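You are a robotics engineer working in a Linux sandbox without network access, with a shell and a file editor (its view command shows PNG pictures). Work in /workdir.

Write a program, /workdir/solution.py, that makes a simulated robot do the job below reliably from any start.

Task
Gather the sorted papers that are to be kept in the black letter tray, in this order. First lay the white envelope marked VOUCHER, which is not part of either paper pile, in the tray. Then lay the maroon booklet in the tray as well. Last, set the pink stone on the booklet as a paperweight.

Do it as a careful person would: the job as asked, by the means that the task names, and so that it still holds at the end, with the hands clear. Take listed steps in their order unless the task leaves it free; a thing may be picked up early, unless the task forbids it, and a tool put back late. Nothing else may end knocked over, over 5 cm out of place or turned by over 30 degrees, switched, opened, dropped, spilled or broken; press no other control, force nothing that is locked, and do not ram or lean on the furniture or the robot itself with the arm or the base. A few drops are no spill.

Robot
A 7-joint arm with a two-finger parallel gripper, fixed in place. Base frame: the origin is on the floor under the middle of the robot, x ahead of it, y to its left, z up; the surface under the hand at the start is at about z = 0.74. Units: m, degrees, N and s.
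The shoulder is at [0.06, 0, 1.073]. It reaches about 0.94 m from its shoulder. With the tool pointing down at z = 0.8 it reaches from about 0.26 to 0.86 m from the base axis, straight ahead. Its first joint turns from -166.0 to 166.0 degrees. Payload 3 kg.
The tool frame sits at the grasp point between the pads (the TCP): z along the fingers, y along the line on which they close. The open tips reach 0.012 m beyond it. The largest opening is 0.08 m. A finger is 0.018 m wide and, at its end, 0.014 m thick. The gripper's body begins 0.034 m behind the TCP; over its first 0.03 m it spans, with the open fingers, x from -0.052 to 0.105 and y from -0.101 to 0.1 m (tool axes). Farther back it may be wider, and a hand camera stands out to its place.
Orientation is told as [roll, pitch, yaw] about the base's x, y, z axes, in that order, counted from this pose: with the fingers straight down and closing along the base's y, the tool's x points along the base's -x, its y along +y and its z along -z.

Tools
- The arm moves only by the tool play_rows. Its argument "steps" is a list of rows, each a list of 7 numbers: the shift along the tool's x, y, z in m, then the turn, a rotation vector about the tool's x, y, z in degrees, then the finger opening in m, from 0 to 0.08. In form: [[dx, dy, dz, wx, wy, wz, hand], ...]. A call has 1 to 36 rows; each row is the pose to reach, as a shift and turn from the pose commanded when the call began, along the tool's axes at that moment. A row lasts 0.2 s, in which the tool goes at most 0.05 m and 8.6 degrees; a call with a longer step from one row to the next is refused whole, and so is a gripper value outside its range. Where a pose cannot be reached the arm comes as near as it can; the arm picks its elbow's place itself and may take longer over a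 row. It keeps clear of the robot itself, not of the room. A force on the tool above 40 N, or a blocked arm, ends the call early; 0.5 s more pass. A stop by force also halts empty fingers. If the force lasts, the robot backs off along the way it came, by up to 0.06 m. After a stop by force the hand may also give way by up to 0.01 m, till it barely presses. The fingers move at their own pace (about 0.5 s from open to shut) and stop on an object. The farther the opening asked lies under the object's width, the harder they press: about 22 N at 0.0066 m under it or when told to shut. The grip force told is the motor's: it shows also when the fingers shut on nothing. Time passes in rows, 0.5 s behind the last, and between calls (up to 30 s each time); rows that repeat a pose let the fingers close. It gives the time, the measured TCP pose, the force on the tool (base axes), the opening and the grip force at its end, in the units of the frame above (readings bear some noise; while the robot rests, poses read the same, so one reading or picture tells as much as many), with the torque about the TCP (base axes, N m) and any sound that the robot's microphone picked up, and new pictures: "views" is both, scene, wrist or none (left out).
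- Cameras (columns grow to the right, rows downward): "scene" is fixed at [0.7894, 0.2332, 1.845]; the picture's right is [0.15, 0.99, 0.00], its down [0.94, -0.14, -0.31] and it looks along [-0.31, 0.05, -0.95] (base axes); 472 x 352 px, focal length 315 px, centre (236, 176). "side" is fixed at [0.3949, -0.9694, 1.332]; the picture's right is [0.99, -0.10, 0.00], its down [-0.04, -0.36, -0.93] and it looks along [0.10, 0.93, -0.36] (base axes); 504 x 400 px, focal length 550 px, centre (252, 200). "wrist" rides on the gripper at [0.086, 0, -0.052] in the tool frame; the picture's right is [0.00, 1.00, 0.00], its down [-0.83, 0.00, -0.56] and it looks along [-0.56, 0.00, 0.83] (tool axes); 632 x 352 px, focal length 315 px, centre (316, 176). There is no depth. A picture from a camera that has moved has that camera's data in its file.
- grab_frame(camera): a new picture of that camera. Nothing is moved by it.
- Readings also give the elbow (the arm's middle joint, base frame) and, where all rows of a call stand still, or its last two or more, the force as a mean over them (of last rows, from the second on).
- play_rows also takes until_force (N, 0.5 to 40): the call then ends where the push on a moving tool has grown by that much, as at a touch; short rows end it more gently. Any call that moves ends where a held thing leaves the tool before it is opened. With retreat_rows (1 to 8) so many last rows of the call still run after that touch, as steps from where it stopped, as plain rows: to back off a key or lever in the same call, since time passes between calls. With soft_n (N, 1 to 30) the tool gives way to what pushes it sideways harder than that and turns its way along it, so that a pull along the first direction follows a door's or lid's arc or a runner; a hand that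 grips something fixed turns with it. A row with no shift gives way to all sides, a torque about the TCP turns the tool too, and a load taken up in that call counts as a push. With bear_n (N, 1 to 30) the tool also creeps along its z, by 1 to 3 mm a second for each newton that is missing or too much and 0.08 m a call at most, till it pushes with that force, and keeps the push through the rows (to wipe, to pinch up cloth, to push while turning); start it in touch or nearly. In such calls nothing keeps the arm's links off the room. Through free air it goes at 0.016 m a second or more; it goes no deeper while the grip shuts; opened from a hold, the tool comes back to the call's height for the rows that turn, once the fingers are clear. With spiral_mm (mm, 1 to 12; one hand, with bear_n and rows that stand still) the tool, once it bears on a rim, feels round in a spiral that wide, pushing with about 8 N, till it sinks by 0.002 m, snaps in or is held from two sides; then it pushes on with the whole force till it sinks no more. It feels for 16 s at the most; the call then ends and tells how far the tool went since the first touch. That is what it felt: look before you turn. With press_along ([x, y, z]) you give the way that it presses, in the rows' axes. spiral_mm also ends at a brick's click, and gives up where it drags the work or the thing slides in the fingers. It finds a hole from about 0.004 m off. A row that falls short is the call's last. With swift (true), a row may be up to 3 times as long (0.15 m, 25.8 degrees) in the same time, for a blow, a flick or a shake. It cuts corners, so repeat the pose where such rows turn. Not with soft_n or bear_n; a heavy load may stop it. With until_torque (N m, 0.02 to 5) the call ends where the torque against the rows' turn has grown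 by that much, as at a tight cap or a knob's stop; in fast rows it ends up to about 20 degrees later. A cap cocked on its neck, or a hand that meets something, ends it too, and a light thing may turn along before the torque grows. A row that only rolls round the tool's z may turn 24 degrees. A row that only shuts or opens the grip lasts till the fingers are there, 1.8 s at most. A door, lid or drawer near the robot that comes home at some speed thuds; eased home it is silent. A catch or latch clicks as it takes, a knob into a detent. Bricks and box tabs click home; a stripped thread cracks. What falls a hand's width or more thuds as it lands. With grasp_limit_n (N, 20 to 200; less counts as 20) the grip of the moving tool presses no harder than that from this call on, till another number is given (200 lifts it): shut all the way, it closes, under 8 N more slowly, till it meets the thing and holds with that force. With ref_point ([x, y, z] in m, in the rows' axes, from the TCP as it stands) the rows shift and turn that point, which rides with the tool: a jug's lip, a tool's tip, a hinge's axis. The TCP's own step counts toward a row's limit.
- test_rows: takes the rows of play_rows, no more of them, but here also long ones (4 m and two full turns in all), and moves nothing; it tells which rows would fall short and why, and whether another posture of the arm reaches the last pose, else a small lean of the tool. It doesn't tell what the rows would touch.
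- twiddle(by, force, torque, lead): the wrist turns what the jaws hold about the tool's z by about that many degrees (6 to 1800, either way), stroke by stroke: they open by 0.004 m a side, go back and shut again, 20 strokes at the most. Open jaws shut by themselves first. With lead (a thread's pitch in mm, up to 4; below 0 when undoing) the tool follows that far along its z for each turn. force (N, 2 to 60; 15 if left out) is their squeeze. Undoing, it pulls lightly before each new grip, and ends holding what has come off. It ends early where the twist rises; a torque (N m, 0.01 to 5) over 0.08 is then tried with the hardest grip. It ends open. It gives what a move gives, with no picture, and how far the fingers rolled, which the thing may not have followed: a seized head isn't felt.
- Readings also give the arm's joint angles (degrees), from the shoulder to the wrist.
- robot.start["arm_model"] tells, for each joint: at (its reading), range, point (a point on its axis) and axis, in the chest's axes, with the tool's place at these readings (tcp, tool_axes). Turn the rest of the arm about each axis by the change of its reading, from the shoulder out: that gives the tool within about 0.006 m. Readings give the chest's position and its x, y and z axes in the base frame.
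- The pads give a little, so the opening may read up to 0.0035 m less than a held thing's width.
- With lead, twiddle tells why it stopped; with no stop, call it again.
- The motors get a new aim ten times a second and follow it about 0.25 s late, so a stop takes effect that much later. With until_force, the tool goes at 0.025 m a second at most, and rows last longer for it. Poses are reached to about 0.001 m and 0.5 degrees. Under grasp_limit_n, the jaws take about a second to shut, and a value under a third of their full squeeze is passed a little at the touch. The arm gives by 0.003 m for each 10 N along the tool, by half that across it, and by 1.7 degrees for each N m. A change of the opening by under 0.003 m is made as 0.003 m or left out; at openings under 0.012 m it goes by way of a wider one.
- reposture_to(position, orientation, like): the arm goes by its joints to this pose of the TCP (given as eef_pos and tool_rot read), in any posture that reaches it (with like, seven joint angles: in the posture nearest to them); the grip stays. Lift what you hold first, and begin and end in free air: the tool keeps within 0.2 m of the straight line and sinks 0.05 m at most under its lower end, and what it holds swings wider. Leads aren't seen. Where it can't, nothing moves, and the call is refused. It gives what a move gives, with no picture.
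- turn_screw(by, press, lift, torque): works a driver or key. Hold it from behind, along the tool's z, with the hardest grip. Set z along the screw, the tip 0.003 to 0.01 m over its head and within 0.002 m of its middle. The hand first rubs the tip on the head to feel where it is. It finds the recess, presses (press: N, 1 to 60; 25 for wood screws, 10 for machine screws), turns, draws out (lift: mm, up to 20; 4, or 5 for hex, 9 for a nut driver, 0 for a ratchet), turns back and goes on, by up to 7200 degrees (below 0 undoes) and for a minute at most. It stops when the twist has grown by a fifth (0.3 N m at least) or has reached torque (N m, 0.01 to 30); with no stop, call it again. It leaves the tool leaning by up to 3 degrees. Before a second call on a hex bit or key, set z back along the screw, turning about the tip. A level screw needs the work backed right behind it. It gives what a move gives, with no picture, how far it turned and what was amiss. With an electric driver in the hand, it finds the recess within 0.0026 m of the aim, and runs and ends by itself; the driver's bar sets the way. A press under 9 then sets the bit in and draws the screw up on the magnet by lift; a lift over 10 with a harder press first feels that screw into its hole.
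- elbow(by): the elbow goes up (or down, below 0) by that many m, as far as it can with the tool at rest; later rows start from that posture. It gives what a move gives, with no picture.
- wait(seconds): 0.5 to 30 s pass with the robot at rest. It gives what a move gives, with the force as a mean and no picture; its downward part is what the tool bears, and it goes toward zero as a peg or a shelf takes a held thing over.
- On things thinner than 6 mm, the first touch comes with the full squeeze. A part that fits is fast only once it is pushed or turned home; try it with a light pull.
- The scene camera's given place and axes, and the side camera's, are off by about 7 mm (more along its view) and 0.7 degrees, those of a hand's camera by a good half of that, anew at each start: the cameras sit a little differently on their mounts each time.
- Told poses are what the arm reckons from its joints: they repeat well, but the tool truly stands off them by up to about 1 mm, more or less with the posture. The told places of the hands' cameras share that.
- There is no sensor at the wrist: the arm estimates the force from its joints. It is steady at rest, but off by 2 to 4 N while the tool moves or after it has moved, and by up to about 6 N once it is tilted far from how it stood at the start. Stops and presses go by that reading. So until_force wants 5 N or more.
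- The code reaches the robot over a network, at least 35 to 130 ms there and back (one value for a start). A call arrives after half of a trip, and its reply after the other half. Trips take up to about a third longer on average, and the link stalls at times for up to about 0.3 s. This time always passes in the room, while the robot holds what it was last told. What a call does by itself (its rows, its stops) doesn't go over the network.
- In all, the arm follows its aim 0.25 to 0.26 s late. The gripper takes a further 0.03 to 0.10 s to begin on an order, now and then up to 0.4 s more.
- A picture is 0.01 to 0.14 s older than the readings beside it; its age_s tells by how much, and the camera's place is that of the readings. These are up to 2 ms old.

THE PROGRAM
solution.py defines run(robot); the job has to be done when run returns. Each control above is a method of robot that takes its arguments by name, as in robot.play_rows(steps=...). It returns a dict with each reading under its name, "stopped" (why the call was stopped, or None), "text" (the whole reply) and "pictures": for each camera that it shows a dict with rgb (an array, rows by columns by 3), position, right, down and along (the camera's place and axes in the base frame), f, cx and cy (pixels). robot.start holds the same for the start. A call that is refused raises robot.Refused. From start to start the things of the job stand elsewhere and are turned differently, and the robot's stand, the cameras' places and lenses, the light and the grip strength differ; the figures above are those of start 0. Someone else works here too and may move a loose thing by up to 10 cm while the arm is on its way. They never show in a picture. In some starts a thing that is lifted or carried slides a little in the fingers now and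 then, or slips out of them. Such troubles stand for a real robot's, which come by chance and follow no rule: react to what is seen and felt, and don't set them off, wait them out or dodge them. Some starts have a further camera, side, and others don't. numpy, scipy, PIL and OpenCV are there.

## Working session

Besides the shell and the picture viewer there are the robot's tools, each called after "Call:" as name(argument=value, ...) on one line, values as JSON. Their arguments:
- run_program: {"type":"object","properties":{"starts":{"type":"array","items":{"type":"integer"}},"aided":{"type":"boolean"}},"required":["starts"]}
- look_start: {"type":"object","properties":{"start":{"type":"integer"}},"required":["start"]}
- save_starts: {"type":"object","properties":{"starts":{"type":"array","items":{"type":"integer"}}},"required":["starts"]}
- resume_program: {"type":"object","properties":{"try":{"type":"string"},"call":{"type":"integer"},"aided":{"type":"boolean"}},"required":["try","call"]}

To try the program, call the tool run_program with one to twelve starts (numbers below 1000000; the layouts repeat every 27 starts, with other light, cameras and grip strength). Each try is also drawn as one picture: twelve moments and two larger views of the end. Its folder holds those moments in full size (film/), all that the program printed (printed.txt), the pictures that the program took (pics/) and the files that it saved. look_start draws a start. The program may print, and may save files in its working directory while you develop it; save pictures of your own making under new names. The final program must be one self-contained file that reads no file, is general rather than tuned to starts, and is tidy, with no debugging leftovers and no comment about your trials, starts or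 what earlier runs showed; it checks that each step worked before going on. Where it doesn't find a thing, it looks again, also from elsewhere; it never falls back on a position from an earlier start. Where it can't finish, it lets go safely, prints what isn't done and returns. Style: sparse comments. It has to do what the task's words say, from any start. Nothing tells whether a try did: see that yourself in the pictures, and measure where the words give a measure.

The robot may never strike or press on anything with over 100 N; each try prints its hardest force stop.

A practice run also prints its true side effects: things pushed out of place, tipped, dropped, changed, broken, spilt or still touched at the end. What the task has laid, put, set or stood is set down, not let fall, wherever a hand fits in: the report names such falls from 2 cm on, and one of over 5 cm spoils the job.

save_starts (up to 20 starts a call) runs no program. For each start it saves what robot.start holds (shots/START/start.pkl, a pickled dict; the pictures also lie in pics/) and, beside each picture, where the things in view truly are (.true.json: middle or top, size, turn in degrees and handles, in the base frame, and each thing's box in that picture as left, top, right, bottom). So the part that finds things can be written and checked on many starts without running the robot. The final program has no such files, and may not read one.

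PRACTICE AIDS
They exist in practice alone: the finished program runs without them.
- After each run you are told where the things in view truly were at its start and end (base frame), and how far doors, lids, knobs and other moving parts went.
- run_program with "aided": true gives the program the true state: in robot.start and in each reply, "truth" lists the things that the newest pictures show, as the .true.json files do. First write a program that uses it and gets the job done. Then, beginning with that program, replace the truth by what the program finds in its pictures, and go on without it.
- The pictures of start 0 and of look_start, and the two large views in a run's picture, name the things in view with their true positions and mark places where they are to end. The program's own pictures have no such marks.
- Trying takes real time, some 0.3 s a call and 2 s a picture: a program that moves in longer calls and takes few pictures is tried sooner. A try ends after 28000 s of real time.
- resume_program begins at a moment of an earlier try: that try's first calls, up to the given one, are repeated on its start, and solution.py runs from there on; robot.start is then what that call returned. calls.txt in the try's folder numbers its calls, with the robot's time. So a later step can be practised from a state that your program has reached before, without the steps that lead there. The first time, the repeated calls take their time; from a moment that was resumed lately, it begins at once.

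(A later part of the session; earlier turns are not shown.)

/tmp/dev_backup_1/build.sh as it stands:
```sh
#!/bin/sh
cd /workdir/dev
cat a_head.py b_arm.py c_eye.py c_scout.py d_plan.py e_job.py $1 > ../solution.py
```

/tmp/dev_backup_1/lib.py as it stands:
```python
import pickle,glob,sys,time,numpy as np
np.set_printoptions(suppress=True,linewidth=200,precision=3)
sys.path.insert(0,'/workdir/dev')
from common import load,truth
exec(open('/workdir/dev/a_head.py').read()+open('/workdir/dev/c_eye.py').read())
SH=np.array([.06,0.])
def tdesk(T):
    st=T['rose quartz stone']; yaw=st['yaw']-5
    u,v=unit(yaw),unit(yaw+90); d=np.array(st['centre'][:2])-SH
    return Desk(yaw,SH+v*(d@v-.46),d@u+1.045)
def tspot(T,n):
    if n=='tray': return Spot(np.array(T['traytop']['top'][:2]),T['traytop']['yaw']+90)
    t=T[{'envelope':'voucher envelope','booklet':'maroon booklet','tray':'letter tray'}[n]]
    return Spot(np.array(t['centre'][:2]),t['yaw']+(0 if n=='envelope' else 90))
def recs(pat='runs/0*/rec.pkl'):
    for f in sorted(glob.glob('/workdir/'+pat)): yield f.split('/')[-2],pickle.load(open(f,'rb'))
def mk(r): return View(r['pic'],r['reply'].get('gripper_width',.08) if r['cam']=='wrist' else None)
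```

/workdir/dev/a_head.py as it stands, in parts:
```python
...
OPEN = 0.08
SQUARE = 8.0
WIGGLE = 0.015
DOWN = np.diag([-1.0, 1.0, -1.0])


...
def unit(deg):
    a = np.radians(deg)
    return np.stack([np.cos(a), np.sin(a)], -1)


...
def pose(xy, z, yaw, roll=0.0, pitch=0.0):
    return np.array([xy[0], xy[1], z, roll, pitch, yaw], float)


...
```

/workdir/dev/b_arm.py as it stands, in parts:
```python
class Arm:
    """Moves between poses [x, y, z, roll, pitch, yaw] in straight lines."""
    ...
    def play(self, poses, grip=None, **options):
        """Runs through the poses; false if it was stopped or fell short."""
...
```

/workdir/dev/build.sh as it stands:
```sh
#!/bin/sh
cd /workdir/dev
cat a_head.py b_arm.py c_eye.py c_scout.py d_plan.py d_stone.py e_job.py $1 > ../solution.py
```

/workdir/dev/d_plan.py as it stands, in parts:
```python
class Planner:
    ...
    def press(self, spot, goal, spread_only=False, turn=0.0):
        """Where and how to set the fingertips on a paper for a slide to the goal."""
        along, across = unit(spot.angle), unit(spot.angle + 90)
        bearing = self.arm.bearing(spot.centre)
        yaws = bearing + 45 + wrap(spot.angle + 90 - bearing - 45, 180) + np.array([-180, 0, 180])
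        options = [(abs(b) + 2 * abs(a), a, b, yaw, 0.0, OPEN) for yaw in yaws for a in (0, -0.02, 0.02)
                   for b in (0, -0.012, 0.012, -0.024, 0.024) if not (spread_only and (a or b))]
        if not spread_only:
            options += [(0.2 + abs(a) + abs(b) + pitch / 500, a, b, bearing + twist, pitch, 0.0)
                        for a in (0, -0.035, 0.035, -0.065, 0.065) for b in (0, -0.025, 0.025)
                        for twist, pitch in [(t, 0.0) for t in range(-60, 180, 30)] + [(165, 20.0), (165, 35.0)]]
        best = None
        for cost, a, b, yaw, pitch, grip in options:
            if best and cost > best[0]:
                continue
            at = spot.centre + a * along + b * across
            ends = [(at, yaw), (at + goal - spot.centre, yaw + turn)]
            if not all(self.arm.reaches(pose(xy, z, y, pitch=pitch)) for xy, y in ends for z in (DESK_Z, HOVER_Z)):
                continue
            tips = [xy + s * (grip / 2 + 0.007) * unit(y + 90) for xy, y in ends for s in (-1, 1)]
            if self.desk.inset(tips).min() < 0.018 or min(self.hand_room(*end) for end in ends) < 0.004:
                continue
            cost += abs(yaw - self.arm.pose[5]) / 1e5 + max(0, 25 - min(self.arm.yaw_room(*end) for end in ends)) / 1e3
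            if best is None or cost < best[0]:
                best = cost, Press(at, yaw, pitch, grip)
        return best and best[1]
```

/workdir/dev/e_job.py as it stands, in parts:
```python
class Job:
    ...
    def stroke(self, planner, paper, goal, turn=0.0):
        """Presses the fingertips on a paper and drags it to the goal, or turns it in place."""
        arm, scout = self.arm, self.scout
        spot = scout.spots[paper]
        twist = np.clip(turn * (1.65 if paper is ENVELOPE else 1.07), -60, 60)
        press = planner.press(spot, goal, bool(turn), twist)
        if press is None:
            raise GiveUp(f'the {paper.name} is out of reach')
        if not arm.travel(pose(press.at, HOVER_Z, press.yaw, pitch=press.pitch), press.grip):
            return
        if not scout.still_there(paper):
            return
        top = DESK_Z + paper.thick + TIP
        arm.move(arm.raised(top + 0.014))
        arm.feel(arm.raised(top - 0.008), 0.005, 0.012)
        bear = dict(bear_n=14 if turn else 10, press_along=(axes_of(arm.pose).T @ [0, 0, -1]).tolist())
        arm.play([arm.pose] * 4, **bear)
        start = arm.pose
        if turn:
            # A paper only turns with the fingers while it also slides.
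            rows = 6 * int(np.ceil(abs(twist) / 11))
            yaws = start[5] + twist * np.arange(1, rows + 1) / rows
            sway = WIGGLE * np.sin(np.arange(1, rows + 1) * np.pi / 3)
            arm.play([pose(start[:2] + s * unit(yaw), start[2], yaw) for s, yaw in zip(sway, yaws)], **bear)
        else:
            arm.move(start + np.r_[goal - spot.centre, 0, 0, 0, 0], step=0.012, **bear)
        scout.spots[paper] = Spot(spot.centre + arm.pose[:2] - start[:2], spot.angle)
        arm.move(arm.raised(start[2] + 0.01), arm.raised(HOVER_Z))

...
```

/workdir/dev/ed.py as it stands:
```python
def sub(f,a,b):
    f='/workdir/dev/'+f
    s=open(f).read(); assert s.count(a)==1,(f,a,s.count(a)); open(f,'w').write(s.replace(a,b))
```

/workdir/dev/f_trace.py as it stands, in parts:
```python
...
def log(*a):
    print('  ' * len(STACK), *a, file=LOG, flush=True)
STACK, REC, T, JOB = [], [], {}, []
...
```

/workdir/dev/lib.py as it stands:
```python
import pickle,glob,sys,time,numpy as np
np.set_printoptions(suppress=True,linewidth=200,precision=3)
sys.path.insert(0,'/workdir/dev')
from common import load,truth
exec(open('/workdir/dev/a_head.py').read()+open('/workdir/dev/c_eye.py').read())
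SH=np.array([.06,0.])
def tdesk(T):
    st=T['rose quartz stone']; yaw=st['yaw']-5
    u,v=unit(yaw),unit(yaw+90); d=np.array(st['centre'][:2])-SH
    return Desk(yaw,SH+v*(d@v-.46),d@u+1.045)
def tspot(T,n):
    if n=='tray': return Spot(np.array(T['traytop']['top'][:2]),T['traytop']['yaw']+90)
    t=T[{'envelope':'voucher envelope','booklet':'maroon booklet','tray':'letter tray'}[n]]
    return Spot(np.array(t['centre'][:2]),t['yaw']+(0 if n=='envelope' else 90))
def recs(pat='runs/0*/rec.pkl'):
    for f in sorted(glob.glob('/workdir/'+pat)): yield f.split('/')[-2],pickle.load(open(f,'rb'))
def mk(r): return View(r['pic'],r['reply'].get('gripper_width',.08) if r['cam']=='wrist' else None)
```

```bash
cd /workdir/dev; python3 - <<'E'
from ed import sub
sub('a_head.py', "WIGGLE = 0.015\n", "WIGGLE = 0.015\nLEAN = 3.0\n")
sub('d_plan.py', "a, b, yaw, 0.0, OPEN)", "a, b, yaw, LEAN, OPEN)")
sub('d_plan.py', "[(t, 0.0) for t in range(-60, 180, 30)]", "[(t, LEAN) for t in range(-60, 180, 30)]")
sub('e_job.py', """            arm.play([pose(start[:2] + s * unit(yaw), start[2], yaw) for s, yaw in zip(sway, yaws)], **bear)
""", """            arm.play([pose(start[:2] + s * unit(yaw), start[2], yaw, pitch=press.pitch)
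                      for s, yaw in zip(sway, yaws)], **bear)
""")
E
./build.sh f_trace.py; cat sum.py
```

```text
import sys,glob,re,numpy as np
for d in sorted(glob.glob(sys.argv[1]),key=lambda d:(d.split('_')[0],int(d.split('start')[-1]))):
    L=[l.strip() for l in open(d+'/log.txt')]; errs=[]; out=[]; cal=False; tray=[]
    for t in L:
        if t.startswith('calibrate'): cal=True
        m=re.search(r'err \[(.*)\] (\S+) pics (\d+)',t)
        if m and cal:
            e=np.array(m[1].split(),float)
            if t.startswith('find '):
                errs.append([np.linalg.norm(e),abs(float(m[2]))])
                if int(m[3])>5 or errs[-1][0]>4: out.append(t)
            elif t.startswith('find_tray'): tray.append(f'{np.linalg.norm(e):.0f}/{float(m[2]):.0f}')
            elif np.linalg.norm(e)>3 or int(m[3])>5: out.append(t)
        if t.startswith(('STOP','SOUND','still_there','let_go','~ tray','drag','feel False')) or '-> None w' in t or '-> False' in t or re.search('calls [23]',t): out.append(t[:75])
    print(d.split('/')[-1],'strokes',sum(l.startswith('stroke') for l in L),'maxerr',np.max(errs,0).round(1) if errs else '','tray',*tray,''.join('\n     '+re.sub(' +',' ',o) for o in out), open(d+'/printed.txt').read().strip()[:300])
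```

Call:
run_program(starts=[95,96,97,98,99,100,101,102,103,104,105,106], aided=false)

```text
start 95: the program ran to its end; ended at 298 s after 173 calls; force stops 0; side effects: none; picture: runs/036_start95/film.png
truly, at the start (base frame, m): voucher envelope middle [0.59, -0.024, 0.741], turned 147.0 degrees; letter tray top [0.382, 0.326, 0.744], turned -123.0 degrees; maroon booklet middle [0.677, 0.157, 0.742], turned 21.0 degrees; rose quartz stone middle [0.347, 0.782, 0.803], turned -40.0 degrees
truly, at the end (base frame, m): voucher envelope middle [0.347, 0.355, 0.745], turned -123.0 degrees; letter tray top [0.382, 0.326, 0.744], turned -123.0 degrees; maroon booklet middle [0.344, 0.361, 0.747], turned 147.0 degrees; rose quartz stone middle [0.341, 0.362, 0.778], turned -120.0 degrees; letter tray middle [0.382, 0.326, 0.772], turned -123.0 degrees
truly, parts that move: button of the front black pen slides from 0 (shut) to 6 (open) mm: -0 at the start, -0 to -0 on the way, -0 at the end; button of the side black pen slides from 0 (shut) to 6 (open) mm: -0 at the start, -0 to -0 on the way, -0 at the end; button of the rear black pen slides from 0 (shut) to 6 (open) mm: -0 at the start, -0 to -0 on the way, -0 at the end; button of the blue pen slides from 0 (shut) to 6 (open) mm: -0 at the start, -0 to -0 on the way, -0 at the end; top pages of the notebook turns from 0 (shut) to 178 (open) degrees: -0 at the start, -0 to -0 on the way, -0 at the end; near louvred closet door turns from 0 (shut) to 75 (open) degrees: 0 at the start, 0 to 0 on the way, 0 at the end

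start 96: the program ran to its end; ended at 305 s after 172 calls; force stops 0; side effects: none; picture: runs/036_start96/film.png
truly, at the start (base frame, m): voucher envelope middle [0.841, -0.085, 0.741], turned 149.0 degrees; letter tray top [0.445, 0.228, 0.744], turned -49.0 degrees; maroon booklet middle [0.652, 0.062, 0.742], turned -138.0 degrees; rose quartz stone middle [0.383, 0.746, 0.803], turned -40.0 degrees; navy box lid middle [0.29, 0.737, 0.759], turned -47.0 degrees; dried starfish middle [0.276, 0.762, 0.783], turned 3.0 degrees; letter tray middle [0.445, 0.228, 0.772], turned -49.0 degrees; note sheet middle [0.489, 0.612, 0.74], its own corners [[0.401, 0.631, 0.74], [0.437, 0.538, 0.74], [0.577, 0.592, 0.74], [0.541, 0.685, 0.74]], 100% lying open
truly, at the end (base frame, m): voucher envelope middle [0.433, 0.219, 0.745], turned -50.0 degrees; letter tray top [0.445, 0.228, 0.744], turned -49.0 degrees; maroon booklet middle [0.405, 0.197, 0.747], turned 40.0 degrees; rose quartz stone middle [0.403, 0.198, 0.778], turned -133.0 degrees; letter tray middle [0.445, 0.228, 0.772], turned -49.0 degrees
truly, parts that move: button of the front black pen slides from 0 (shut) to 6 (open) mm: -0 at the start, -0 to -0 on the way, -0 at the end; button of the rear black pen slides from 0 (shut) to 6 (open) mm: -0 at the start, -0 to -0 on the way, -0 at the end; button of the side black pen slides from 0 (shut) to 6 (open) mm: -0 at the start, -0 to -0 on the way, -0 at the end; button of the blue pen slides from 0 (shut) to 6 (open) mm: -0 at the start, -0 to -0 on the way, -0 at the end; top pages of the notebook turns from 0 (shut) to 178 (open) degrees: -0 at the start, -0 to -0 on the way, -0 at the end; near louvred closet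 door turns from 0 (shut) to 75 (open) degrees: 0 at the start, 0 to 0 on the way, 0 at the end

start 97: the program ran to its end; ended at 389 s after 241 calls; force stops 1, the hardest at 40 N; side effects: none; picture: runs/036_start97/film.png
truly, at the start (base frame, m): voucher envelope middle [0.773, -0.159, 0.741], turned 58.0 degrees; letter tray top [0.381, 0.308, 0.744], turned -42.0 degrees; maroon booklet middle [0.603, 0.134, 0.742], turned 31.0 degrees; rose quartz stone middle [0.312, 0.746, 0.803], turned -40.0 degrees; letter tray middle [0.381, 0.308, 0.772], turned -42.0 degrees; note sheet middle [0.418, 0.612, 0.74], its own corners [[0.33, 0.632, 0.74], [0.366, 0.538, 0.74], [0.506, 0.592, 0.74], [0.47, 0.685, 0.74]], 100% lying open; navy box lid middle [0.219, 0.737, 0.759], turned -47.0 degrees; dried starfish middle [0.205, 0.762, 0.783], turned 3.0 degrees
truly, at the end (base frame, m): voucher envelope middle [0.356, 0.279, 0.745], turned -42.0 degrees; letter tray top [0.381, 0.308, 0.744], turned -42.0 degrees; maroon booklet middle [0.351, 0.273, 0.747], turned -132.0 degrees; rose quartz stone middle [0.35, 0.271, 0.778], turned -42.0 degrees; letter tray middle [0.381, 0.308, 0.772], turned -42.0 degrees
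truly, parts that move: button of the front black pen slides from 0 (shut) to 6 (open) mm: -0 at the start, -0 to -0 on the way, -0 at the end; button of the side black pen slides from 0 (shut) to 6 (open) mm: -0 at the start, -0 to -0 on the way, -0 at the end; button of the rear black pen slides from 0 (shut) to 6 (open) mm: -0 at the start, -0 to -0 on the way, -0 at the end; button of the blue pen slides from 0 (shut) to 6 (open) mm: -0 at the start, -0 to -0 on the way, -0 at the end; top pages of the notebook turns from 0 (shut) to 178 (open) degrees: -0 at the start, -0 to -0 on the way, -0 at the end; near louvred closet door turns from 0 (shut) to 75 (open) degrees: 0 at the start, 0 to 0 on the way, 0 at the end

start 98: the program ran to its end; ended at 349 s after 204 calls; force stops 0; side effects: none; picture: runs/036_start98/film.png
truly, at the start (base frame, m): voucher envelope middle [0.685, -0.039, 0.741], turned 178.0 degrees; letter tray top [0.347, 0.346, 0.744], turned 163.0 degrees; maroon booklet middle [0.516, 0.058, 0.742], turned 140.0 degrees; rose quartz stone middle [0.312, 0.746, 0.803], turned -40.0 degrees; letter tray middle [0.347, 0.346, 0.772], turned 163.0 degrees
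truly, at the end (base frame, m): voucher envelope middle [0.335, 0.304, 0.745], turned -17.0 degrees; letter tray top [0.347, 0.346, 0.744], turned 163.0 degrees; maroon booklet middle [0.329, 0.3, 0.747], turned 73.0 degrees; rose quartz stone middle [0.326, 0.301, 0.778], turned -110.0 degrees; letter tray middle [0.347, 0.346, 0.772], turned 163.0 degrees
truly, parts that move: button of the front black pen slides from 0 (shut) to 6 (open) mm: -0 at the start, -0 to -0 on the way, -0 at the end; button of the side black pen slides from 0 (shut) to 6 (open) mm: -0 at the start, -0 to -0 on the way, -0 at the end; button of the blue pen slides from 0 (shut) to 6 (open) mm: -0 at the start, -0 to -0 on the way, -0 at the end; top pages of the notebook turns from 0 (shut) to 178 (open) degrees: -0 at the start, -0 to -0 on the way, -0 at the end; near louvred closet door turns from 0 (shut) to 75 (open) degrees: 0 at the start, 0 to 0 on the way, 0 at the end

start 99: the program ran to its end; ended at 342 s after 201 calls; force stops 1, the hardest at 40 N; side effects: none; picture: runs/036_start99/film.png
truly, at the start (base frame, m): voucher envelope middle [0.817, 0.015, 0.741], turned 74.0 degrees; letter tray top [0.394, 0.367, 0.744], turned 137.0 degrees; maroon booklet middle [0.578, 0.11, 0.742], turned -174.0 degrees; rose quartz stone middle [0.348, 0.782, 0.803], turned -40.0 degrees
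truly, at the end (base frame, m): voucher envelope middle [0.364, 0.338, 0.745], turned -43.0 degrees; letter tray top [0.394, 0.367, 0.744], turned 137.0 degrees; maroon booklet middle [0.361, 0.337, 0.747], turned 47.0 degrees; rose quartz stone middle [0.358, 0.34, 0.778], turned -130.0 degrees; letter tray middle [0.394, 0.367, 0.772], turned 137.0 degrees
truly, parts that move: button of the front black pen slides from 0 (shut) to 6 (open) mm: -0 at the start, -0 to -0 on the way, -0 at the end; button of the rear black pen slides from 0 (shut) to 6 (open) mm: -0 at the start, -0 to -0 on the way, -0 at the end; button of the blue pen slides from 0 (shut) to 6 (open) mm: -0 at the start, -0 to -0 on the way, -0 at the end; button of the side black pen slides from 0 (shut) to 6 (open) mm: -0 at the start, -0 to -0 on the way, -0 at the end; top pages of the notebook turns from 0 (shut) to 178 (open) degrees: -0 at the start, -0 to -0 on the way, -0 at the end; near louvred closet door turns from 0 (shut) to 75 (open) degrees: 0 at the start, 0 to 0 on the way, 0 at the end

start 100: the program ran to its end; ended at 389 s after 213 calls; force stops 0; side effects: none; picture: runs/036_start100/film.png
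truly, at the start (base frame, m): voucher envelope middle [0.801, -0.068, 0.741], turned -159.0 degrees; letter tray top [0.356, 0.353, 0.744], turned 140.0 degrees; maroon booklet middle [0.545, 0.084, 0.742], turned -44.0 degrees; rose quartz stone middle [0.383, 0.746, 0.803], turned -40.0 degrees; letter tray middle [0.356, 0.353, 0.772], turned 140.0 degrees
truly, at the end (base frame, m): voucher envelope middle [0.335, 0.318, 0.745], turned -39.0 degrees; letter tray top [0.372, 0.344, 0.744], turned 142.0 degrees; maroon booklet middle [0.33, 0.312, 0.747], turned -129.0 degrees; rose quartz stone middle [0.328, 0.309, 0.778], turned -39.0 degrees; letter tray middle [0.372, 0.344, 0.772], turned 142.0 degrees
truly, parts that move: button of the front black pen slides from 0 (shut) to 6 (open) mm: -0 at the start, -0 to -0 on the way, -0 at the end; button of the side black pen slides from 0 (shut) to 6 (open) mm: -0 at the start, -0 to -0 on the way, -0 at the end; button of the blue pen slides from 0 (shut) to 6 (open) mm: -0 at the start, -0 to -0 on the way, -0 at the end; top pages of the notebook turns from 0 (shut) to 178 (open) degrees: -0 at the start, -0 to -0 on the way, -0 at the end; near louvred closet door turns from 0 (shut) to 75 (open) degrees: 0 at the start, 0 to 0 on the way, 0 at the end

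start 101: the program ran to its end; ended at 321 s after 251 calls; force stops 0; side effects: none; picture: runs/036_start101/film.png
truly, at the start (base frame, m): voucher envelope middle [0.736, -0.002, 0.741], turned 140.0 degrees; letter tray top [0.41, 0.34, 0.744], turned -45.0 degrees; maroon booklet middle [0.577, 0.132, 0.742], turned 28.0 degrees; rose quartz stone middle [0.312, 0.746, 0.803], turned -40.0 degrees; letter tray middle [0.41, 0.34, 0.772], turned -45.0 degrees; note sheet middle [0.418, 0.612, 0.74], its own corners [[0.33, 0.632, 0.74], [0.366, 0.538, 0.74], [0.506, 0.592, 0.74], [0.47, 0.685, 0.74]], 100% lying open; navy box lid middle [0.219, 0.737, 0.759], turned -47.0 degrees
truly, at the end (base frame, m): voucher envelope middle [0.379, 0.309, 0.745], turned -45.0 degrees; letter tray top [0.41, 0.34, 0.744], turned -45.0 degrees; maroon booklet middle [0.375, 0.306, 0.747], turned -135.0 degrees; rose quartz stone middle [0.374, 0.304, 0.778], turned -50.0 degrees; letter tray middle [0.41, 0.34, 0.772], turned -45.0 degrees
truly, parts that move: button of the front black pen slides from 0 (shut) to 6 (open) mm: -0 at the start, -0 to -0 on the way, -0 at the end; button of the rear black pen slides from 0 (shut) to 6 (open) mm: -0 at the start, -0 to -0 on the way, -0 at the end; button of the side black pen slides from 0 (shut) to 6 (open) mm: -0 at the start, -0 to -0 on the way, -0 at the end; button of the blue pen slides from 0 (shut) to 6 (open) mm: -0 at the start, -0 to -0 on the way, -0 at the end; top pages of the notebook turns from 0 (shut) to 178 (open) degrees: -0 at the start, -0 to -0 on the way, -0 at the end; near louvred closet door turns from 0 (shut) to 75 (open) degrees: 0 at the start, 0 to 0 on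 the way, 0 at the end

start 102: the program ran to its end; ended at 394 s after 222 calls; force stops 0; side effects: none; picture: runs/036_start102/film.png
truly, at the start (base frame, m): voucher envelope middle [0.887, -0.103, 0.741], turned -33.0 degrees; letter tray top [0.443, 0.261, 0.744], turned 129.0 degrees; maroon booklet middle [0.651, 0.011, 0.742], turned 68.0 degrees; rose quartz stone middle [0.383, 0.746, 0.803], turned -40.0 degrees; letter tray middle [0.443, 0.261, 0.772], turned 129.0 degrees
truly, at the end (base frame, m): voucher envelope middle [0.409, 0.236, 0.745], turned 129.0 degrees; letter tray top [0.443, 0.261, 0.744], turned 128.0 degrees; maroon booklet middle [0.404, 0.231, 0.747], turned -141.0 degrees; rose quartz stone middle [0.402, 0.233, 0.778], turned -140.0 degrees; letter tray middle [0.443, 0.261, 0.772], turned 128.0 degrees
truly, parts that move: button of the front black pen slides from 0 (shut) to 6 (open) mm: -0 at the start, -0 to -0 on the way, -0 at the end; button of the side black pen slides from 0 (shut) to 6 (open) mm: -0 at the start, -0 to -0 on the way, -0 at the end; button of the blue pen slides from 0 (shut) to 6 (open) mm: -0 at the start, -0 to -0 on the way, -0 at the end; top pages of the notebook turns from 0 (shut) to 178 (open) degrees: -0 at the start, -0 to -0 on the way, -0 at the end; near louvred closet door turns from 0 (shut) to 75 (open) degrees: 0 at the start, 0 to 0 on the way, 0 at the end

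start 103: the program ran to its end; ended at 372 s after 210 calls; force stops 1, the hardest at 40 N; side effects: none; picture: runs/036_start103/film.png
truly, at the start (base frame, m): voucher envelope middle [0.363, -0.401, 0.741], turned -24.0 degrees; letter tray top [0.444, 0.048, 0.744], turned -69.0 degrees; maroon booklet middle [0.495, -0.252, 0.742], turned 89.0 degrees; rose quartz stone middle [0.698, 0.307, 0.803], turned -85.0 degrees; letter tray middle [0.444, 0.048, 0.773], turned -69.0 degrees; note sheet middle [0.678, 0.137, 0.74], its own corners [[0.63, 0.213, 0.74], [0.589, 0.122, 0.74], [0.726, 0.061, 0.74], [0.767, 0.152, 0.74]], 100% lying open; navy box lid middle [0.626, 0.366, 0.759], turned -92.0 degrees; dried starfish middle [0.634, 0.394, 0.783], turned -42.0 degrees
truly, at the end (base frame, m): voucher envelope middle [0.405, 0.035, 0.745], turned 112.0 degrees; letter tray top [0.444, 0.048, 0.744], turned -69.0 degrees; maroon booklet middle [0.399, 0.034, 0.747], turned -158.0 degrees; rose quartz stone middle [0.397, 0.033, 0.778], turned -75.0 degrees; letter tray middle [0.444, 0.048, 0.772], turned -69.0 degrees; note sheet middle [0.678, 0.137, 0.74], its own corners [[0.63, 0.213, 0.74], [0.589, 0.122, 0.74], [0.726, 0.061, 0.74], [0.767, 0.152, 0.74]], 100% lying open
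truly, parts that move: button of the front black pen slides from 0 (shut) to 6 (open) mm: -0 at the start, -0 to -0 on the way, -0 at the end; button of the rear black pen slides from 0 (shut) to 6 (open) mm: -0 at the start, -0 to -0 on the way, -0 at the end; button of the blue pen slides from 0 (shut) to 6 (open) mm: -0 at the start, -0 to -0 on the way, -0 at the end; button of the side black pen slides from 0 (shut) to 6 (open) mm: -0 at the start, -0 to -0 on the way, -0 at the end; top pages of the notebook turns from 0 (shut) to 178 (open) degrees: -0 at the start, -0 to -0 on the way, -0 at the end; near louvred closet door turns from 0 (shut) to 75 (open) degrees: 0 at the start, 0 to 0 on the way, 0 at the end

start 104: the program ran to its end; ended at 312 s after 186 calls; force stops 0; side effects: none; picture: runs/036_start104/film.png
truly, at the start (base frame, m): voucher envelope middle [0.753, -0.145, 0.741], turned -10.0 degrees; letter tray top [0.482, 0.269, 0.744], turned -48.0 degrees; maroon booklet middle [0.627, 0.056, 0.742], turned 139.0 degrees; rose quartz stone middle [0.312, 0.746, 0.803], turned -40.0 degrees; letter tray middle [0.482, 0.269, 0.772], turned -48.0 degrees
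truly, at the end (base frame, m): voucher envelope middle [0.451, 0.244, 0.745], turned 132.0 degrees; letter tray top [0.482, 0.269, 0.744], turned -48.0 degrees; maroon booklet middle [0.446, 0.239, 0.747], turned 42.0 degrees; rose quartz stone middle [0.442, 0.238, 0.778], turned -50.0 degrees; letter tray middle [0.482, 0.269, 0.772], turned -48.0 degrees
truly, parts that move: button of the front black pen slides from 0 (shut) to 6 (open) mm: -0 at the start, -0 to -0 on the way, -0 at the end; button of the side black pen slides from 0 (shut) to 6 (open) mm: -0 at the start, -0 to -0 on the way, -0 at the end; button of the blue pen slides from 0 (shut) to 6 (open) mm: -0 at the start, -0 to -0 on the way, -0 at the end; top pages of the notebook turns from 0 (shut) to 178 (open) degrees: -0 at the start, -0 to -0 on the way, -0 at the end; near louvred closet door turns from 0 (shut) to 75 (open) degrees: 0 at the start, 0 to 0 on the way, 0 at the end

start 105: the program ran to its end; ended at 266 s after 155 calls; force stops 0; side effects: none; picture: runs/036_start105/film.png
truly, at the start (base frame, m): voucher envelope middle [0.697, -0.109, 0.741], turned -64.0 degrees; letter tray top [0.393, 0.328, 0.744], turned -58.0 degrees; maroon booklet middle [0.767, 0.062, 0.742], turned -131.0 degrees; rose quartz stone middle [0.383, 0.746, 0.803], turned -40.0 degrees; letter tray middle [0.393, 0.328, 0.772], turned -58.0 degrees
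truly, at the end (base frame, m): voucher envelope middle [0.35, 0.306, 0.745], turned 122.0 degrees; letter tray top [0.393, 0.328, 0.744], turned -58.0 degrees; maroon booklet middle [0.342, 0.303, 0.747], turned 32.0 degrees; rose quartz stone middle [0.34, 0.304, 0.778], turned -130.0 degrees; letter tray middle [0.393, 0.328, 0.772], turned -58.0 degrees
truly, parts that move: button of the front black pen slides from 0 (shut) to 6 (open) mm: -0 at the start, -0 to -0 on the way, -0 at the end; button of the side black pen slides from 0 (shut) to 6 (open) mm: -0 at the start, -0 to -0 on the way, -0 at the end; button of the blue pen slides from 0 (shut) to 6 (open) mm: -0 at the start, -0 to -0 on the way, -0 at the end; top pages of the notebook turns from 0 (shut) to 178 (open) degrees: -0 at the start, -0 to -0 on the way, -0 at the end; near louvred closet door turns from 0 (shut) to 75 (open) degrees: 0 at the start, 0 to 0 on the way, 0 at the end

start 106: the program ran to its end; ended at 255 s after 146 calls; force stops 0; side effects: none; picture: runs/036_start106/film.png
truly, at the start (base frame, m): voucher envelope middle [0.801, -0.172, 0.741], turned 130.0 degrees; letter tray top [0.348, 0.303, 0.744], turned -84.0 degrees; maroon booklet middle [0.589, 0.054, 0.742], turned 42.0 degrees; rose quartz stone middle [0.348, 0.711, 0.803], turned -40.0 degrees; letter tray middle [0.348, 0.303, 0.772], turned -84.0 degrees; note sheet middle [0.454, 0.576, 0.74], its own corners [[0.366, 0.596, 0.74], [0.402, 0.503, 0.74], [0.542, 0.557, 0.74], [0.506, 0.65, 0.74]], 100% lying open; navy box lid middle [0.254, 0.701, 0.759], turned -47.0 degrees; dried starfish middle [0.24, 0.727, 0.783], turned 3.0 degrees
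truly, at the end (base frame, m): voucher envelope middle [0.299, 0.298, 0.745], turned -84.0 degrees; letter tray top [0.348, 0.303, 0.744], turned -84.0 degrees; maroon booklet middle [0.294, 0.299, 0.747], turned -174.0 degrees; rose quartz stone middle [0.293, 0.301, 0.778], turned -80.0 degrees; letter tray middle [0.348, 0.303, 0.772], turned -84.0 degrees
truly, parts that move: button of the front black pen slides from 0 (shut) to 6 (open) mm: -0 at the start, -0 to -0 on the way, -0 at the end; button of the rear black pen slides from 0 (shut) to 6 (open) mm: -0 at the start, -0 to -0 on the way, -0 at the end; button of the blue pen slides from 0 (shut) to 6 (open) mm: -0 at the start, -0 to -0 on the way, -0 at the end; button of the side black pen slides from 0 (shut) to 6 (open) mm: -0 at the start, -0 to -0 on the way, -0 at the end; top pages of the notebook turns from 0 (shut) to 178 (open) degrees: -0 at the start, -0 to -0 on the way, -0 at the end; near louvred closet door turns from 0 (shut) to 75 (open) degrees: 0 at the start, 0 to 0 on the way, 0 at the end
```

```bash
cd /workdir; python3 dev/sum.py 'runs/036_*' | cut -c1-120 | head -50; grep -v "^ *feel" runs/036_start100/log.txt | cut -c1-130; echo; grep "pics [2-9]\|pics [1-9][0-9]" runs/036_start101/log.txt | cut -c1-100 | head -8;  grep -B2 STOP runs/036_start{97,99,103}/log.txt | cut -c1-140
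```

```text
036_start95 strokes 8 maxerr  tray  
036_start96 strokes 8 maxerr  tray  
036_start97 strokes 10 maxerr  tray 
     STOP #30 stopped in row 3: the force on the tool passed its limit at 40 N ( 
036_start98 strokes 10 maxerr  tray  
036_start99 strokes 11 maxerr  tray 
     STOP #46 stopped in row 14: the force on the tool passed its limit at 40 N  
036_start100 strokes 12 maxerr  tray  
036_start101 strokes 8 maxerr  tray  
036_start102 strokes 12 maxerr  tray  
036_start103 strokes 11 maxerr  tray 
     STOP #39 stopped in row 11: the force on the tool passed its limit at 40 N  
036_start104 strokes 9 maxerr  tray  
036_start105 strokes 6 maxerr  tray  
036_start106 strokes 5 maxerr  tray  
     find booklet -> [0.283 0.106] -89  pics 2 #8
   calibrate -> None [-0.736 -0.469  2.803] [-0.175 -0.038 -0.153] pics 6 #16
   find_tray -> [-0.043  0.164] -85  pics 2 #19
 survey -> None  #19
 find envelope -> [0.572 0.178] 66  pics 1 #21
 stroke  envelope [0.572 0.178] -66.373
 find envelope -> [0.575 0.191] 37  pics 1 #30
 stroke  envelope [0.575 0.191] -37.493
 find envelope -> [0.583 0.201] 8  pics 1 #39
 stroke  envelope [0.501 0.023]
 find envelope -> [0.526 0.062] 11  pics 1 #48
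 stroke  envelope [0.526 0.085]
 find envelope -> [0.527 0.081] 10  pics 1 #57
 stroke  envelope [0.527 0.081] -10.355
 find_tray -> [-0.044  0.164] -85  pics 1 #66
 find booklet -> [0.282 0.103] -89  pics 1 #69
 find envelope -> [0.53  0.085] 1  pics 1 #71
 stroke  envelope [0.501 0.023]
 find envelope -> [0.51  0.038] 3  pics 1 #81
 stroke  envelope [0.501 0.015]
 find envelope -> [0.503 0.02 ] 3  pics 1 #90
 stroke  envelope [0.501 0.015]
 find envelope -> [0.502 0.017] 3  pics 1 #99
 take envelope -> 0.013 w 0.0012 q [-17.  32.   7. 113.  78.  34. -37.] #105
 find_tray -> [-0.043  0.165] -85  pics 1 #108
 lay envelope -> True w 0.08 q [ 26.  29.  27. 108.  -9.  91. -81.] #116
 find envelope -> [-0.039  0.117] 5  pics 1 #119
 find booklet -> [0.282 0.103] -89  pics 1 #121
 stroke  booklet [0.282 0.103] 88.745
 find booklet -> [0.282 0.105] -32  pics 1 #130
 stroke  booklet [0.282 0.105] 32.158
 find booklet -> [0.28  0.107] -1  pics 1 #139
 stroke  booklet [0.486 0.025]
 find booklet -> [0.486 0.028] -1  pics 1 #148
 stroke  booklet [0.501 0.017]
 find booklet -> [0.501 0.017] -1  pics 1 #157
 take booklet -> 0.018 w 0.0037 q [-20.  33.  12. 113.  79.  31. -36.] #163
 find_tray -> [-0.044  0.165] -85  pics 1 #166
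 lay booklet -> True w 0.0797 q [ 24.  30.  28. 108. -10.  91. -81.] #174
 find_tray -> [-0.044  0.165] -85  pics 1 #177
 find booklet -> [-0.039  0.111] 5  pics 1 #179
 find_stone -> [-0.3    0.461] foot 0.773 tilt 0  pics 3 #185
 find booklet -> [-0.039  0.11 ] 5  pics 1 #188
   plan [  0.384   0.748   0.8     0.     15.    232.61 ] [  0.321   0.316   0.776   0.     15.    232.61 ]
   carry_stone [  0.321   0.316   0.776   0.     15.    232.61 ] -> True w 0.0639 q [  68.   25.  -26.  155.  -46.  -18. -141.] #1
 move_stone [-0.3    0.461] foot 0.773 tilt 0 -> True w 0.08 q [  34.    5.    5.  163.  -43.   -4. -150.] #200
 find_tray -> [-0.026  0.17 ] -84  pics 1 #205
 find_stone -> [-0.029  0.113] foot 0.751 tilt 0  pics 2 #210
 find booklet -> [-0.03   0.113] 6  pics 1 #212

     find booklet -> [0.274 0.21 ] -17  pics 5 #18
   calibrate -> None [-0.941 -0.398 -3.803] [-0.107  0.285 -0.562] pics 19 #36
   find_tray -> [0.005 0.241] -89  pics 5 #42
 find envelope -> [0.477 0.229] 6  pics 4 #47
 find envelope -> [0.498 0.066] 5  pics 4 #60
 find envelope -> [0.499 0.035] 5  pics 3 #71
 find_tray -> [0.004 0.242] -90  pics 2 #99
 find_tray -> [0.004 0.241] -90  pics 2 #110
runs/036_start97/log.txt- find envelope -> [0.614 0.145] -77  pics 1 #23
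runs/036_start97/log.txt- stroke  envelope [0.614 0.145] 76.958
runs/036_start97/log.txt:   STOP #30 stopped in row 3: the force on the tool passed its limit at 40 N (the readings are from after the stop)
--
runs/036_start99/log.txt- find envelope -> [0.533 0.223] -23  pics 1 #40
runs/036_start99/log.txt- stroke  envelope [0.533 0.223] 22.652
runs/036_start99/log.txt:   STOP #46 stopped in row 14: the force on the tool passed its limit at 40 N (the readings are from after the stop
--
runs/036_start103/log.txt- find envelope -> [0.452 0.094] 67  pics 1 #33
runs/036_start103/log.txt- stroke  envelope [0.452 0.094] -66.829
runs/036_start103/log.txt:   STOP #39 stopped in row 11: the force on the tool passed its limit at 40 N (the readings are from after the sto
```

View /workdir/runs/036_start100/film.png

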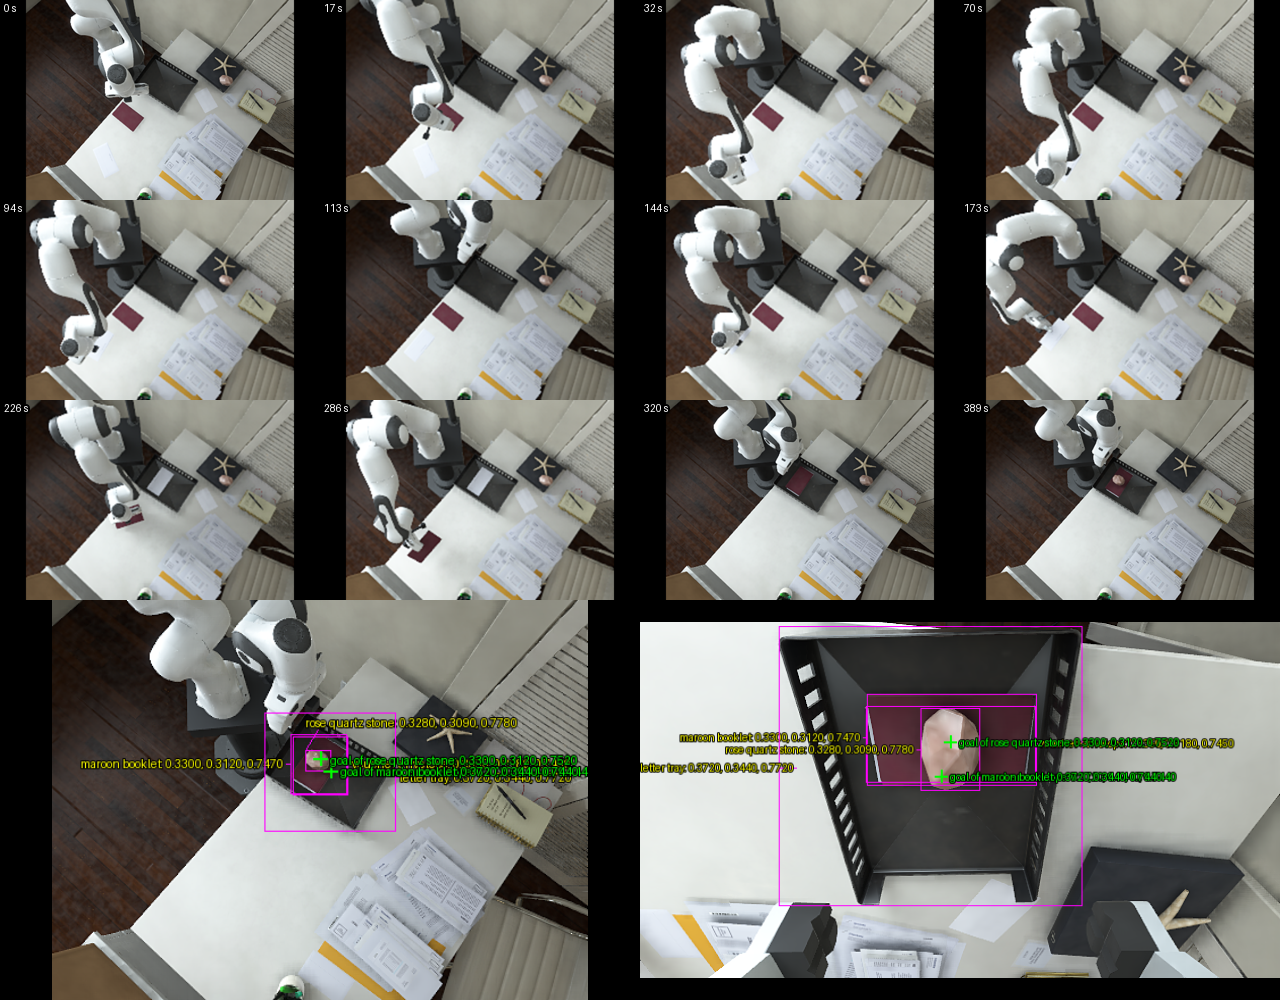

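```bash
cd /workdir; cat > dev/x_probe.py <<'E'

_play = Arm.play
def play(self, poses, *a, **k):
    r = _play(self, poses, *a, **k)
    if 'move_stone' in STACK or PROBE:
        PROBE.append(1)
        self.robot.grab_frame(camera='scene')
        log('P', self.pose, self.joints, np.array(self.robot.last['contact_force']), T['traytop']['top'], T['traytop']['yaw'], len(poses))
    return r
PROBE = []
Arm.play = play
E
cd dev; ./build.sh "f_trace.py x_probe.py"; grep -n "" ../runs/036_start100/calls.txt | sed -n '188,206p' | cut -c1-60 | tr '\n' ';'
```

```text
188:188 337.0 s grab_frame;189:189 343.6 s play_rows;190:190 345.4 s play_rows;191:191 346.1 s play_rows;192:192 346.2 s grab_frame;193:193 347.2 s play_rows;194:194 350.6 s play_rows;195:195 351.7 s play_rows;196:196 353.3 s play_rows;197:197 358.3 s play_rows;198:198 362.7 s play_rows;199:199 364.8 s play_rows;200:200 366.4 s play_rows;201:201 369.0 s play_rows;202:202 373.5 s reposture_to;203:203 378.7 s play_rows;204:204 380.1 s play_rows;205:205 380.1 s grab_frame;206:206 382.4 s play_rows;
```

Call:
run_program(starts=[100], aided=true)

```text
start 100: the program ran to its end; ended at 363 s after 221 calls; force stops 0; side effects: none; picture: runs/037_start100/film.png
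truly, at the start (base frame, m): voucher envelope middle [0.801, -0.068, 0.741], turned -159.0 degrees; letter tray top [0.356, 0.353, 0.744], turned 140.0 degrees; maroon booklet middle [0.545, 0.084, 0.742], turned -44.0 degrees; rose quartz stone middle [0.383, 0.746, 0.803], turned -40.0 degrees; letter tray middle [0.356, 0.353, 0.772], turned 140.0 degrees
truly, at the end (base frame, m): voucher envelope middle [0.329, 0.324, 0.745], turned -40.0 degrees; letter tray top [0.356, 0.353, 0.744], turned 140.0 degrees; maroon booklet middle [0.322, 0.318, 0.747], turned -130.0 degrees; rose quartz stone middle [0.32, 0.316, 0.778], turned -40.0 degrees; letter tray middle [0.356, 0.353, 0.772], turned 140.0 degrees
truly, parts that move: button of the front black pen slides from 0 (shut) to 6 (open) mm: -0 at the start, -0 to -0 on the way, -0 at the end; button of the side black pen slides from 0 (shut) to 6 (open) mm: -0 at the start, -0 to -0 on the way, -0 at the end; button of the blue pen slides from 0 (shut) to 6 (open) mm: -0 at the start, -0 to -0 on the way, -0 at the end; top pages of the notebook turns from 0 (shut) to 178 (open) degrees: -0 at the start, -0 to -0 on the way, -0 at the end; near louvred closet door turns from 0 (shut) to 75 (open) degrees: 0 at the start, 0 to 0 on the way, 0 at the end
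```

```bash
cd /workdir; cat > solution.py <<'E'
from PIL import Image
def run(robot):
    s = robot.start
    print(s['eef_pos'], s['tool_rot'], s['contact_force'], s['joint angles'], s['elbow'] if 'elbow' in s else '', s['stopped'])
    r = robot.grab_frame(camera='scene')
E
```

```text
(no output)
```

Call:
resume_program(try="036_start100", call=198)

```text
start 100: the program ran to its end; ended at 363 s after 1 calls; force stops 0; side effects: rose quartz is still touched; picture: runs/038_start100/film.png
truly, at the start (base frame, m): voucher envelope middle [0.801, -0.068, 0.741], turned -159.0 degrees; letter tray top [0.356, 0.353, 0.744], turned 140.0 degrees; maroon booklet middle [0.545, 0.084, 0.742], turned -44.0 degrees; rose quartz stone middle [0.383, 0.746, 0.803], turned -40.0 degrees; letter tray middle [0.356, 0.353, 0.772], turned 140.0 degrees
truly, at the end (base frame, m): voucher envelope middle [0.327, 0.322, 0.745], turned -40.0 degrees; letter tray top [0.356, 0.353, 0.744], turned 140.0 degrees; maroon booklet middle [0.322, 0.317, 0.747], turned -130.0 degrees; rose quartz stone middle [0.319, 0.314, 0.778], turned -40.0 degrees; letter tray middle [0.356, 0.353, 0.772], turned 140.0 degrees; note sheet middle [0.489, 0.612, 0.74], its own corners [[0.401, 0.632, 0.74], [0.437, 0.538, 0.74], [0.577, 0.592, 0.74], [0.541, 0.685, 0.74]], 100% lying open; navy box lid middle [0.289, 0.737, 0.759], turned -47.0 degrees; dried starfish middle [0.276, 0.762, 0.783], turned 3.0 degrees
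truly, parts that move: top pages of the notebook turns from 0 (shut) to 178 (open) degrees: -0 at the start, -0 to -0 on the way, -0 at the end; near louvred closet door turns from 0 (shut) to 75 (open) degrees: 0 at the start, 0 to 0 on the way, 0 at the end
[0.321, 0.3162, 0.7743] [0.1, 15.0, -127.4] [0.4, 2.6, -3.3] [67.5, 24.6, -26.4, 154.9, -46.2, -17.7, -141.4] [0.17, 0.1701, 1.329] stopped in row 12: the force on the tool changed by as much as was asked; the commanded pose now lies on the row's line, as far along as the tool got
```

Call:
resume_program(try="036_start100", call=201)

```text
start 100: the program ran to its end; ended at 369 s after 1 calls; force stops 0; side effects: none; picture: runs/039_start100/film.png
truly, at the start (base frame, m): voucher envelope middle [0.801, -0.068, 0.741], turned -159.0 degrees; letter tray top [0.356, 0.353, 0.744], turned 140.0 degrees; maroon booklet middle [0.545, 0.084, 0.742], turned -44.0 degrees; rose quartz stone middle [0.383, 0.746, 0.803], turned -40.0 degrees; letter tray middle [0.356, 0.353, 0.772], turned 140.0 degrees
truly, at the end (base frame, m): voucher envelope middle [0.327, 0.322, 0.745], turned -40.0 degrees; letter tray top [0.356, 0.353, 0.744], turned 140.0 degrees; maroon booklet middle [0.322, 0.317, 0.747], turned -130.0 degrees; rose quartz stone middle [0.319, 0.314, 0.778], turned -40.0 degrees; letter tray middle [0.356, 0.353, 0.772], turned 140.0 degrees; note sheet middle [0.489, 0.612, 0.74], its own corners [[0.401, 0.632, 0.74], [0.437, 0.538, 0.74], [0.577, 0.592, 0.74], [0.541, 0.685, 0.74]], 100% lying open
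[0.3096, 0.3002, 0.8801] [0.1, 15.1, -127.4] [-1.2, 3.4, 1.0] [-57.1, 29.2, 92.1, 159.4, -76.9, 24.6, -128.8] [0.212, -0.0829, 1.35] None
```

Call:
resume_program(try="036_start100", call=202)

```text
start 100: the program ran to its end; ended at 374 s after 1 calls; force stops 0; side effects: none; picture: runs/040_start100/film.png
truly, at the start (base frame, m): voucher envelope middle [0.801, -0.068, 0.741], turned -159.0 degrees; letter tray top [0.356, 0.353, 0.744], turned 140.0 degrees; maroon booklet middle [0.545, 0.084, 0.742], turned -44.0 degrees; rose quartz stone middle [0.383, 0.746, 0.803], turned -40.0 degrees; letter tray middle [0.356, 0.353, 0.772], turned 140.0 degrees
truly, at the end (base frame, m): voucher envelope middle [0.327, 0.322, 0.745], turned -40.0 degrees; letter tray top [0.356, 0.353, 0.744], turned 140.0 degrees; maroon booklet middle [0.322, 0.317, 0.747], turned -130.0 degrees; rose quartz stone middle [0.319, 0.314, 0.778], turned -40.0 degrees; letter tray middle [0.356, 0.353, 0.772], turned 140.0 degrees; note sheet middle [0.489, 0.612, 0.74], its own corners [[0.401, 0.632, 0.74], [0.437, 0.538, 0.74], [0.577, 0.592, 0.74], [0.541, 0.685, 0.74]], 100% lying open
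[0.3099, 0.3, 0.88] [0.2, 14.8, -127.5] [-0.2, 1.8, -0.5] [62.3, -5.5, -14.2, 166.8, -6.8, 3.8, -177.6] [0.101, 0.0341, 1.395] None
```

```bash
cd /workdir; cat dev/t_model.py | head -40; grep -c reposture runs/03[06]_*/calls.txt | tr '\n' ' ' | sed 's/runs\///g; s/\/calls.txt//g'; for d in runs/03[06]_*; do awk '/reposture/ {printf "%.1f ", $2-t} {t=$2}' $d/calls.txt; done
```

```text
from lib import *
from scipy.spatial import ConvexHull
def outline_px(view,c):
    pink = (view.red > 0.1) & (view.red < 0.5) & (view.red + view.blue > 0.03) & (view.light > 0.25)
    pink = ndimage.median_filter(pink & view.clear, 3)
    size = 2 * int(max(0.004 * view.f / norm(view.position - c), 1)) + 1
    pink |= ndimage.binary_fill_holes(pink) & (view.red < 0.3) & (view.light > 0.5)
    pink = cv2.morphologyEx(pink.astype(np.uint8), cv2.MORPH_OPEN, cv2.getStructuringElement(cv2.MORPH_ELLIPSE, (size, size)))
    cs=[k for k in cv2.findContours(pink, 0, 2)[0] if cv2.pointPolygonTest(cv2.convexHull(k),tuple(map(float,view.project(c))),False)>0]
    return cv2.convexHull(max(cs,key=cv2.contourArea))[:,0] if cs else None
def planes(view,hull):
    d=unit(np.arange(0,360,10)); n=lift(d,-((hull-view.middle)@d.T).max(0)/view.f)@view.axes; n/=norm(n)[:,None]
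    return n,n@view.position
if __name__=='__main__':
    data=[];ims=[]
    for name,rec in recs('runs/01[2467]_*/rec.pkl'):
        tint=None
        for i,r in enumerate(rec):
            if r['cam']!='wrist' or 'rose quartz stone' not in r['T']: continue
            t=r['T']['rose quartz stone']
            if r['tag']=='survey' and t['centre'][2]>.8: tv=mk(r); tint=desk_tint(tv,tdesk(r['T']))
            late=t['centre'][2]<.79
            if tint is None or not (r['tag'] in ('find_stone','pick_stone','hull') or late): continue
            v=mk(r); v.seat(r['mount']); v.balance(tint); c=np.array(t['centre']); px=v.project(c)
            if not (60<px[0]<570 and 50<px[1]<260): continue
            h=outline_px(v,c)
            if h is None or h.min()<2: continue
            data.append(dict(name=name,i=i,tag=r['tag'],t=t,pl=planes(v,h),dist=norm(v.position-c),pos=v.position))
            im=r['pic']['rgb'][:,:,::-1].copy(); cv2.polylines(im,[h],True,(0,255,0)); ims.append(cv2.getRectSubPix(im,(150,150),tuple(map(float,px))))
    pickle.dump(data,open('/tmp/stone.pkl','wb')); print(len(data))
    ims=ims[::max(1,len(ims)//60)][:60]
    cv2.imwrite('/tmp/m.png',np.vstack([np.hstack(ims[k:k+10]) for k in range(0,60,10)]))
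030_start83:9 030_start84:7 030_start85:9 030_start86:10 030_start87:4 030_start88:6 030_start89:8 030_start90:4 030_start91:9 030_start92:4 030_start93:5 030_start94:4 036_start100:6 036_start101:6 036_start102:4 036_start103:8 036_start104:3 036_start105:2 036_start106:6 036_start95:4 036_start96:4 036_start97:7 036_start98:7 036_start99:3 1.8 2.6 2.1 2.0 2.0 2.0 2.4 1.5 1.6 1.8 2.3 2.0 2.3 2.0 1.4 1.8 1.9 1.9 2.2 2.1 1.6 1.8 1.7 1.6 2.1 2.0 2.1 2.1 2.4 2.0 1.8 2.0 2.4 1.9 1.8 1.6 1.4 2.0 1.7 1.5 2.4 2.1 1.7 1.9 2.2 1.7 2.5 2.1 1.7 2.1 1.7 1.8 1.7 1.9 1.6 1.8 2.0 2.6 1.9 2.1 2.0 1.7 2.0 2.0 1.6 1.8 2.2 2.0 2.0 1.7 2.0 2.1 1.9 1.9 2.0 2.2 2.0 1.9 2.2 1.9 2.1 1.5 1.6 4.5 1.6 1.9 1.9 2.1 2.3 1.7 2.3 2.4 1.7 2.1 2.2 2.5 2.0 3.0 2.2 1.9 2.2 2.0 1.6 2.1 2.0 2.5 1.9 1.6 1.9 1.8 2.0 2.0 1.9 2.0 2.1 1.8 2.0 2.1 1.9 1.9 2.1 2.5 1.7 2.0 2.0 2.1 1.6 1.9 1.8 1.7 2.4 2.1 2.1 2.3 2.0 2.4 1.7 2.1 1.5 
```

Call:
resume_program(try="036_start100", call=203)

```text
start 100: the program ran to its end; ended at 379 s after 1 calls; force stops 0; side effects: none; picture: runs/041_start100/film.png
truly, at the start (base frame, m): voucher envelope middle [0.801, -0.068, 0.741], turned -159.0 degrees; letter tray top [0.356, 0.353, 0.744], turned 140.0 degrees; maroon booklet middle [0.545, 0.084, 0.742], turned -44.0 degrees; rose quartz stone middle [0.383, 0.746, 0.803], turned -40.0 degrees; letter tray middle [0.356, 0.353, 0.772], turned 140.0 degrees
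truly, at the end (base frame, m): voucher envelope middle [0.327, 0.322, 0.745], turned -40.0 degrees; letter tray top [0.356, 0.353, 0.744], turned 140.0 degrees; maroon booklet middle [0.322, 0.317, 0.747], turned -130.0 degrees; rose quartz stone middle [0.319, 0.314, 0.778], turned -40.0 degrees; letter tray middle [0.356, 0.353, 0.772], turned 140.0 degrees
[0.2982, 0.2879, 1.102] [-0.2, 10.7, 77.2] [-0.8, 2.4, 0.0] [32.0, -27.6, 18.2, 138.9, 3.0, 76.7, -30.5] [-0.019, -0.0189, 1.389] None
```

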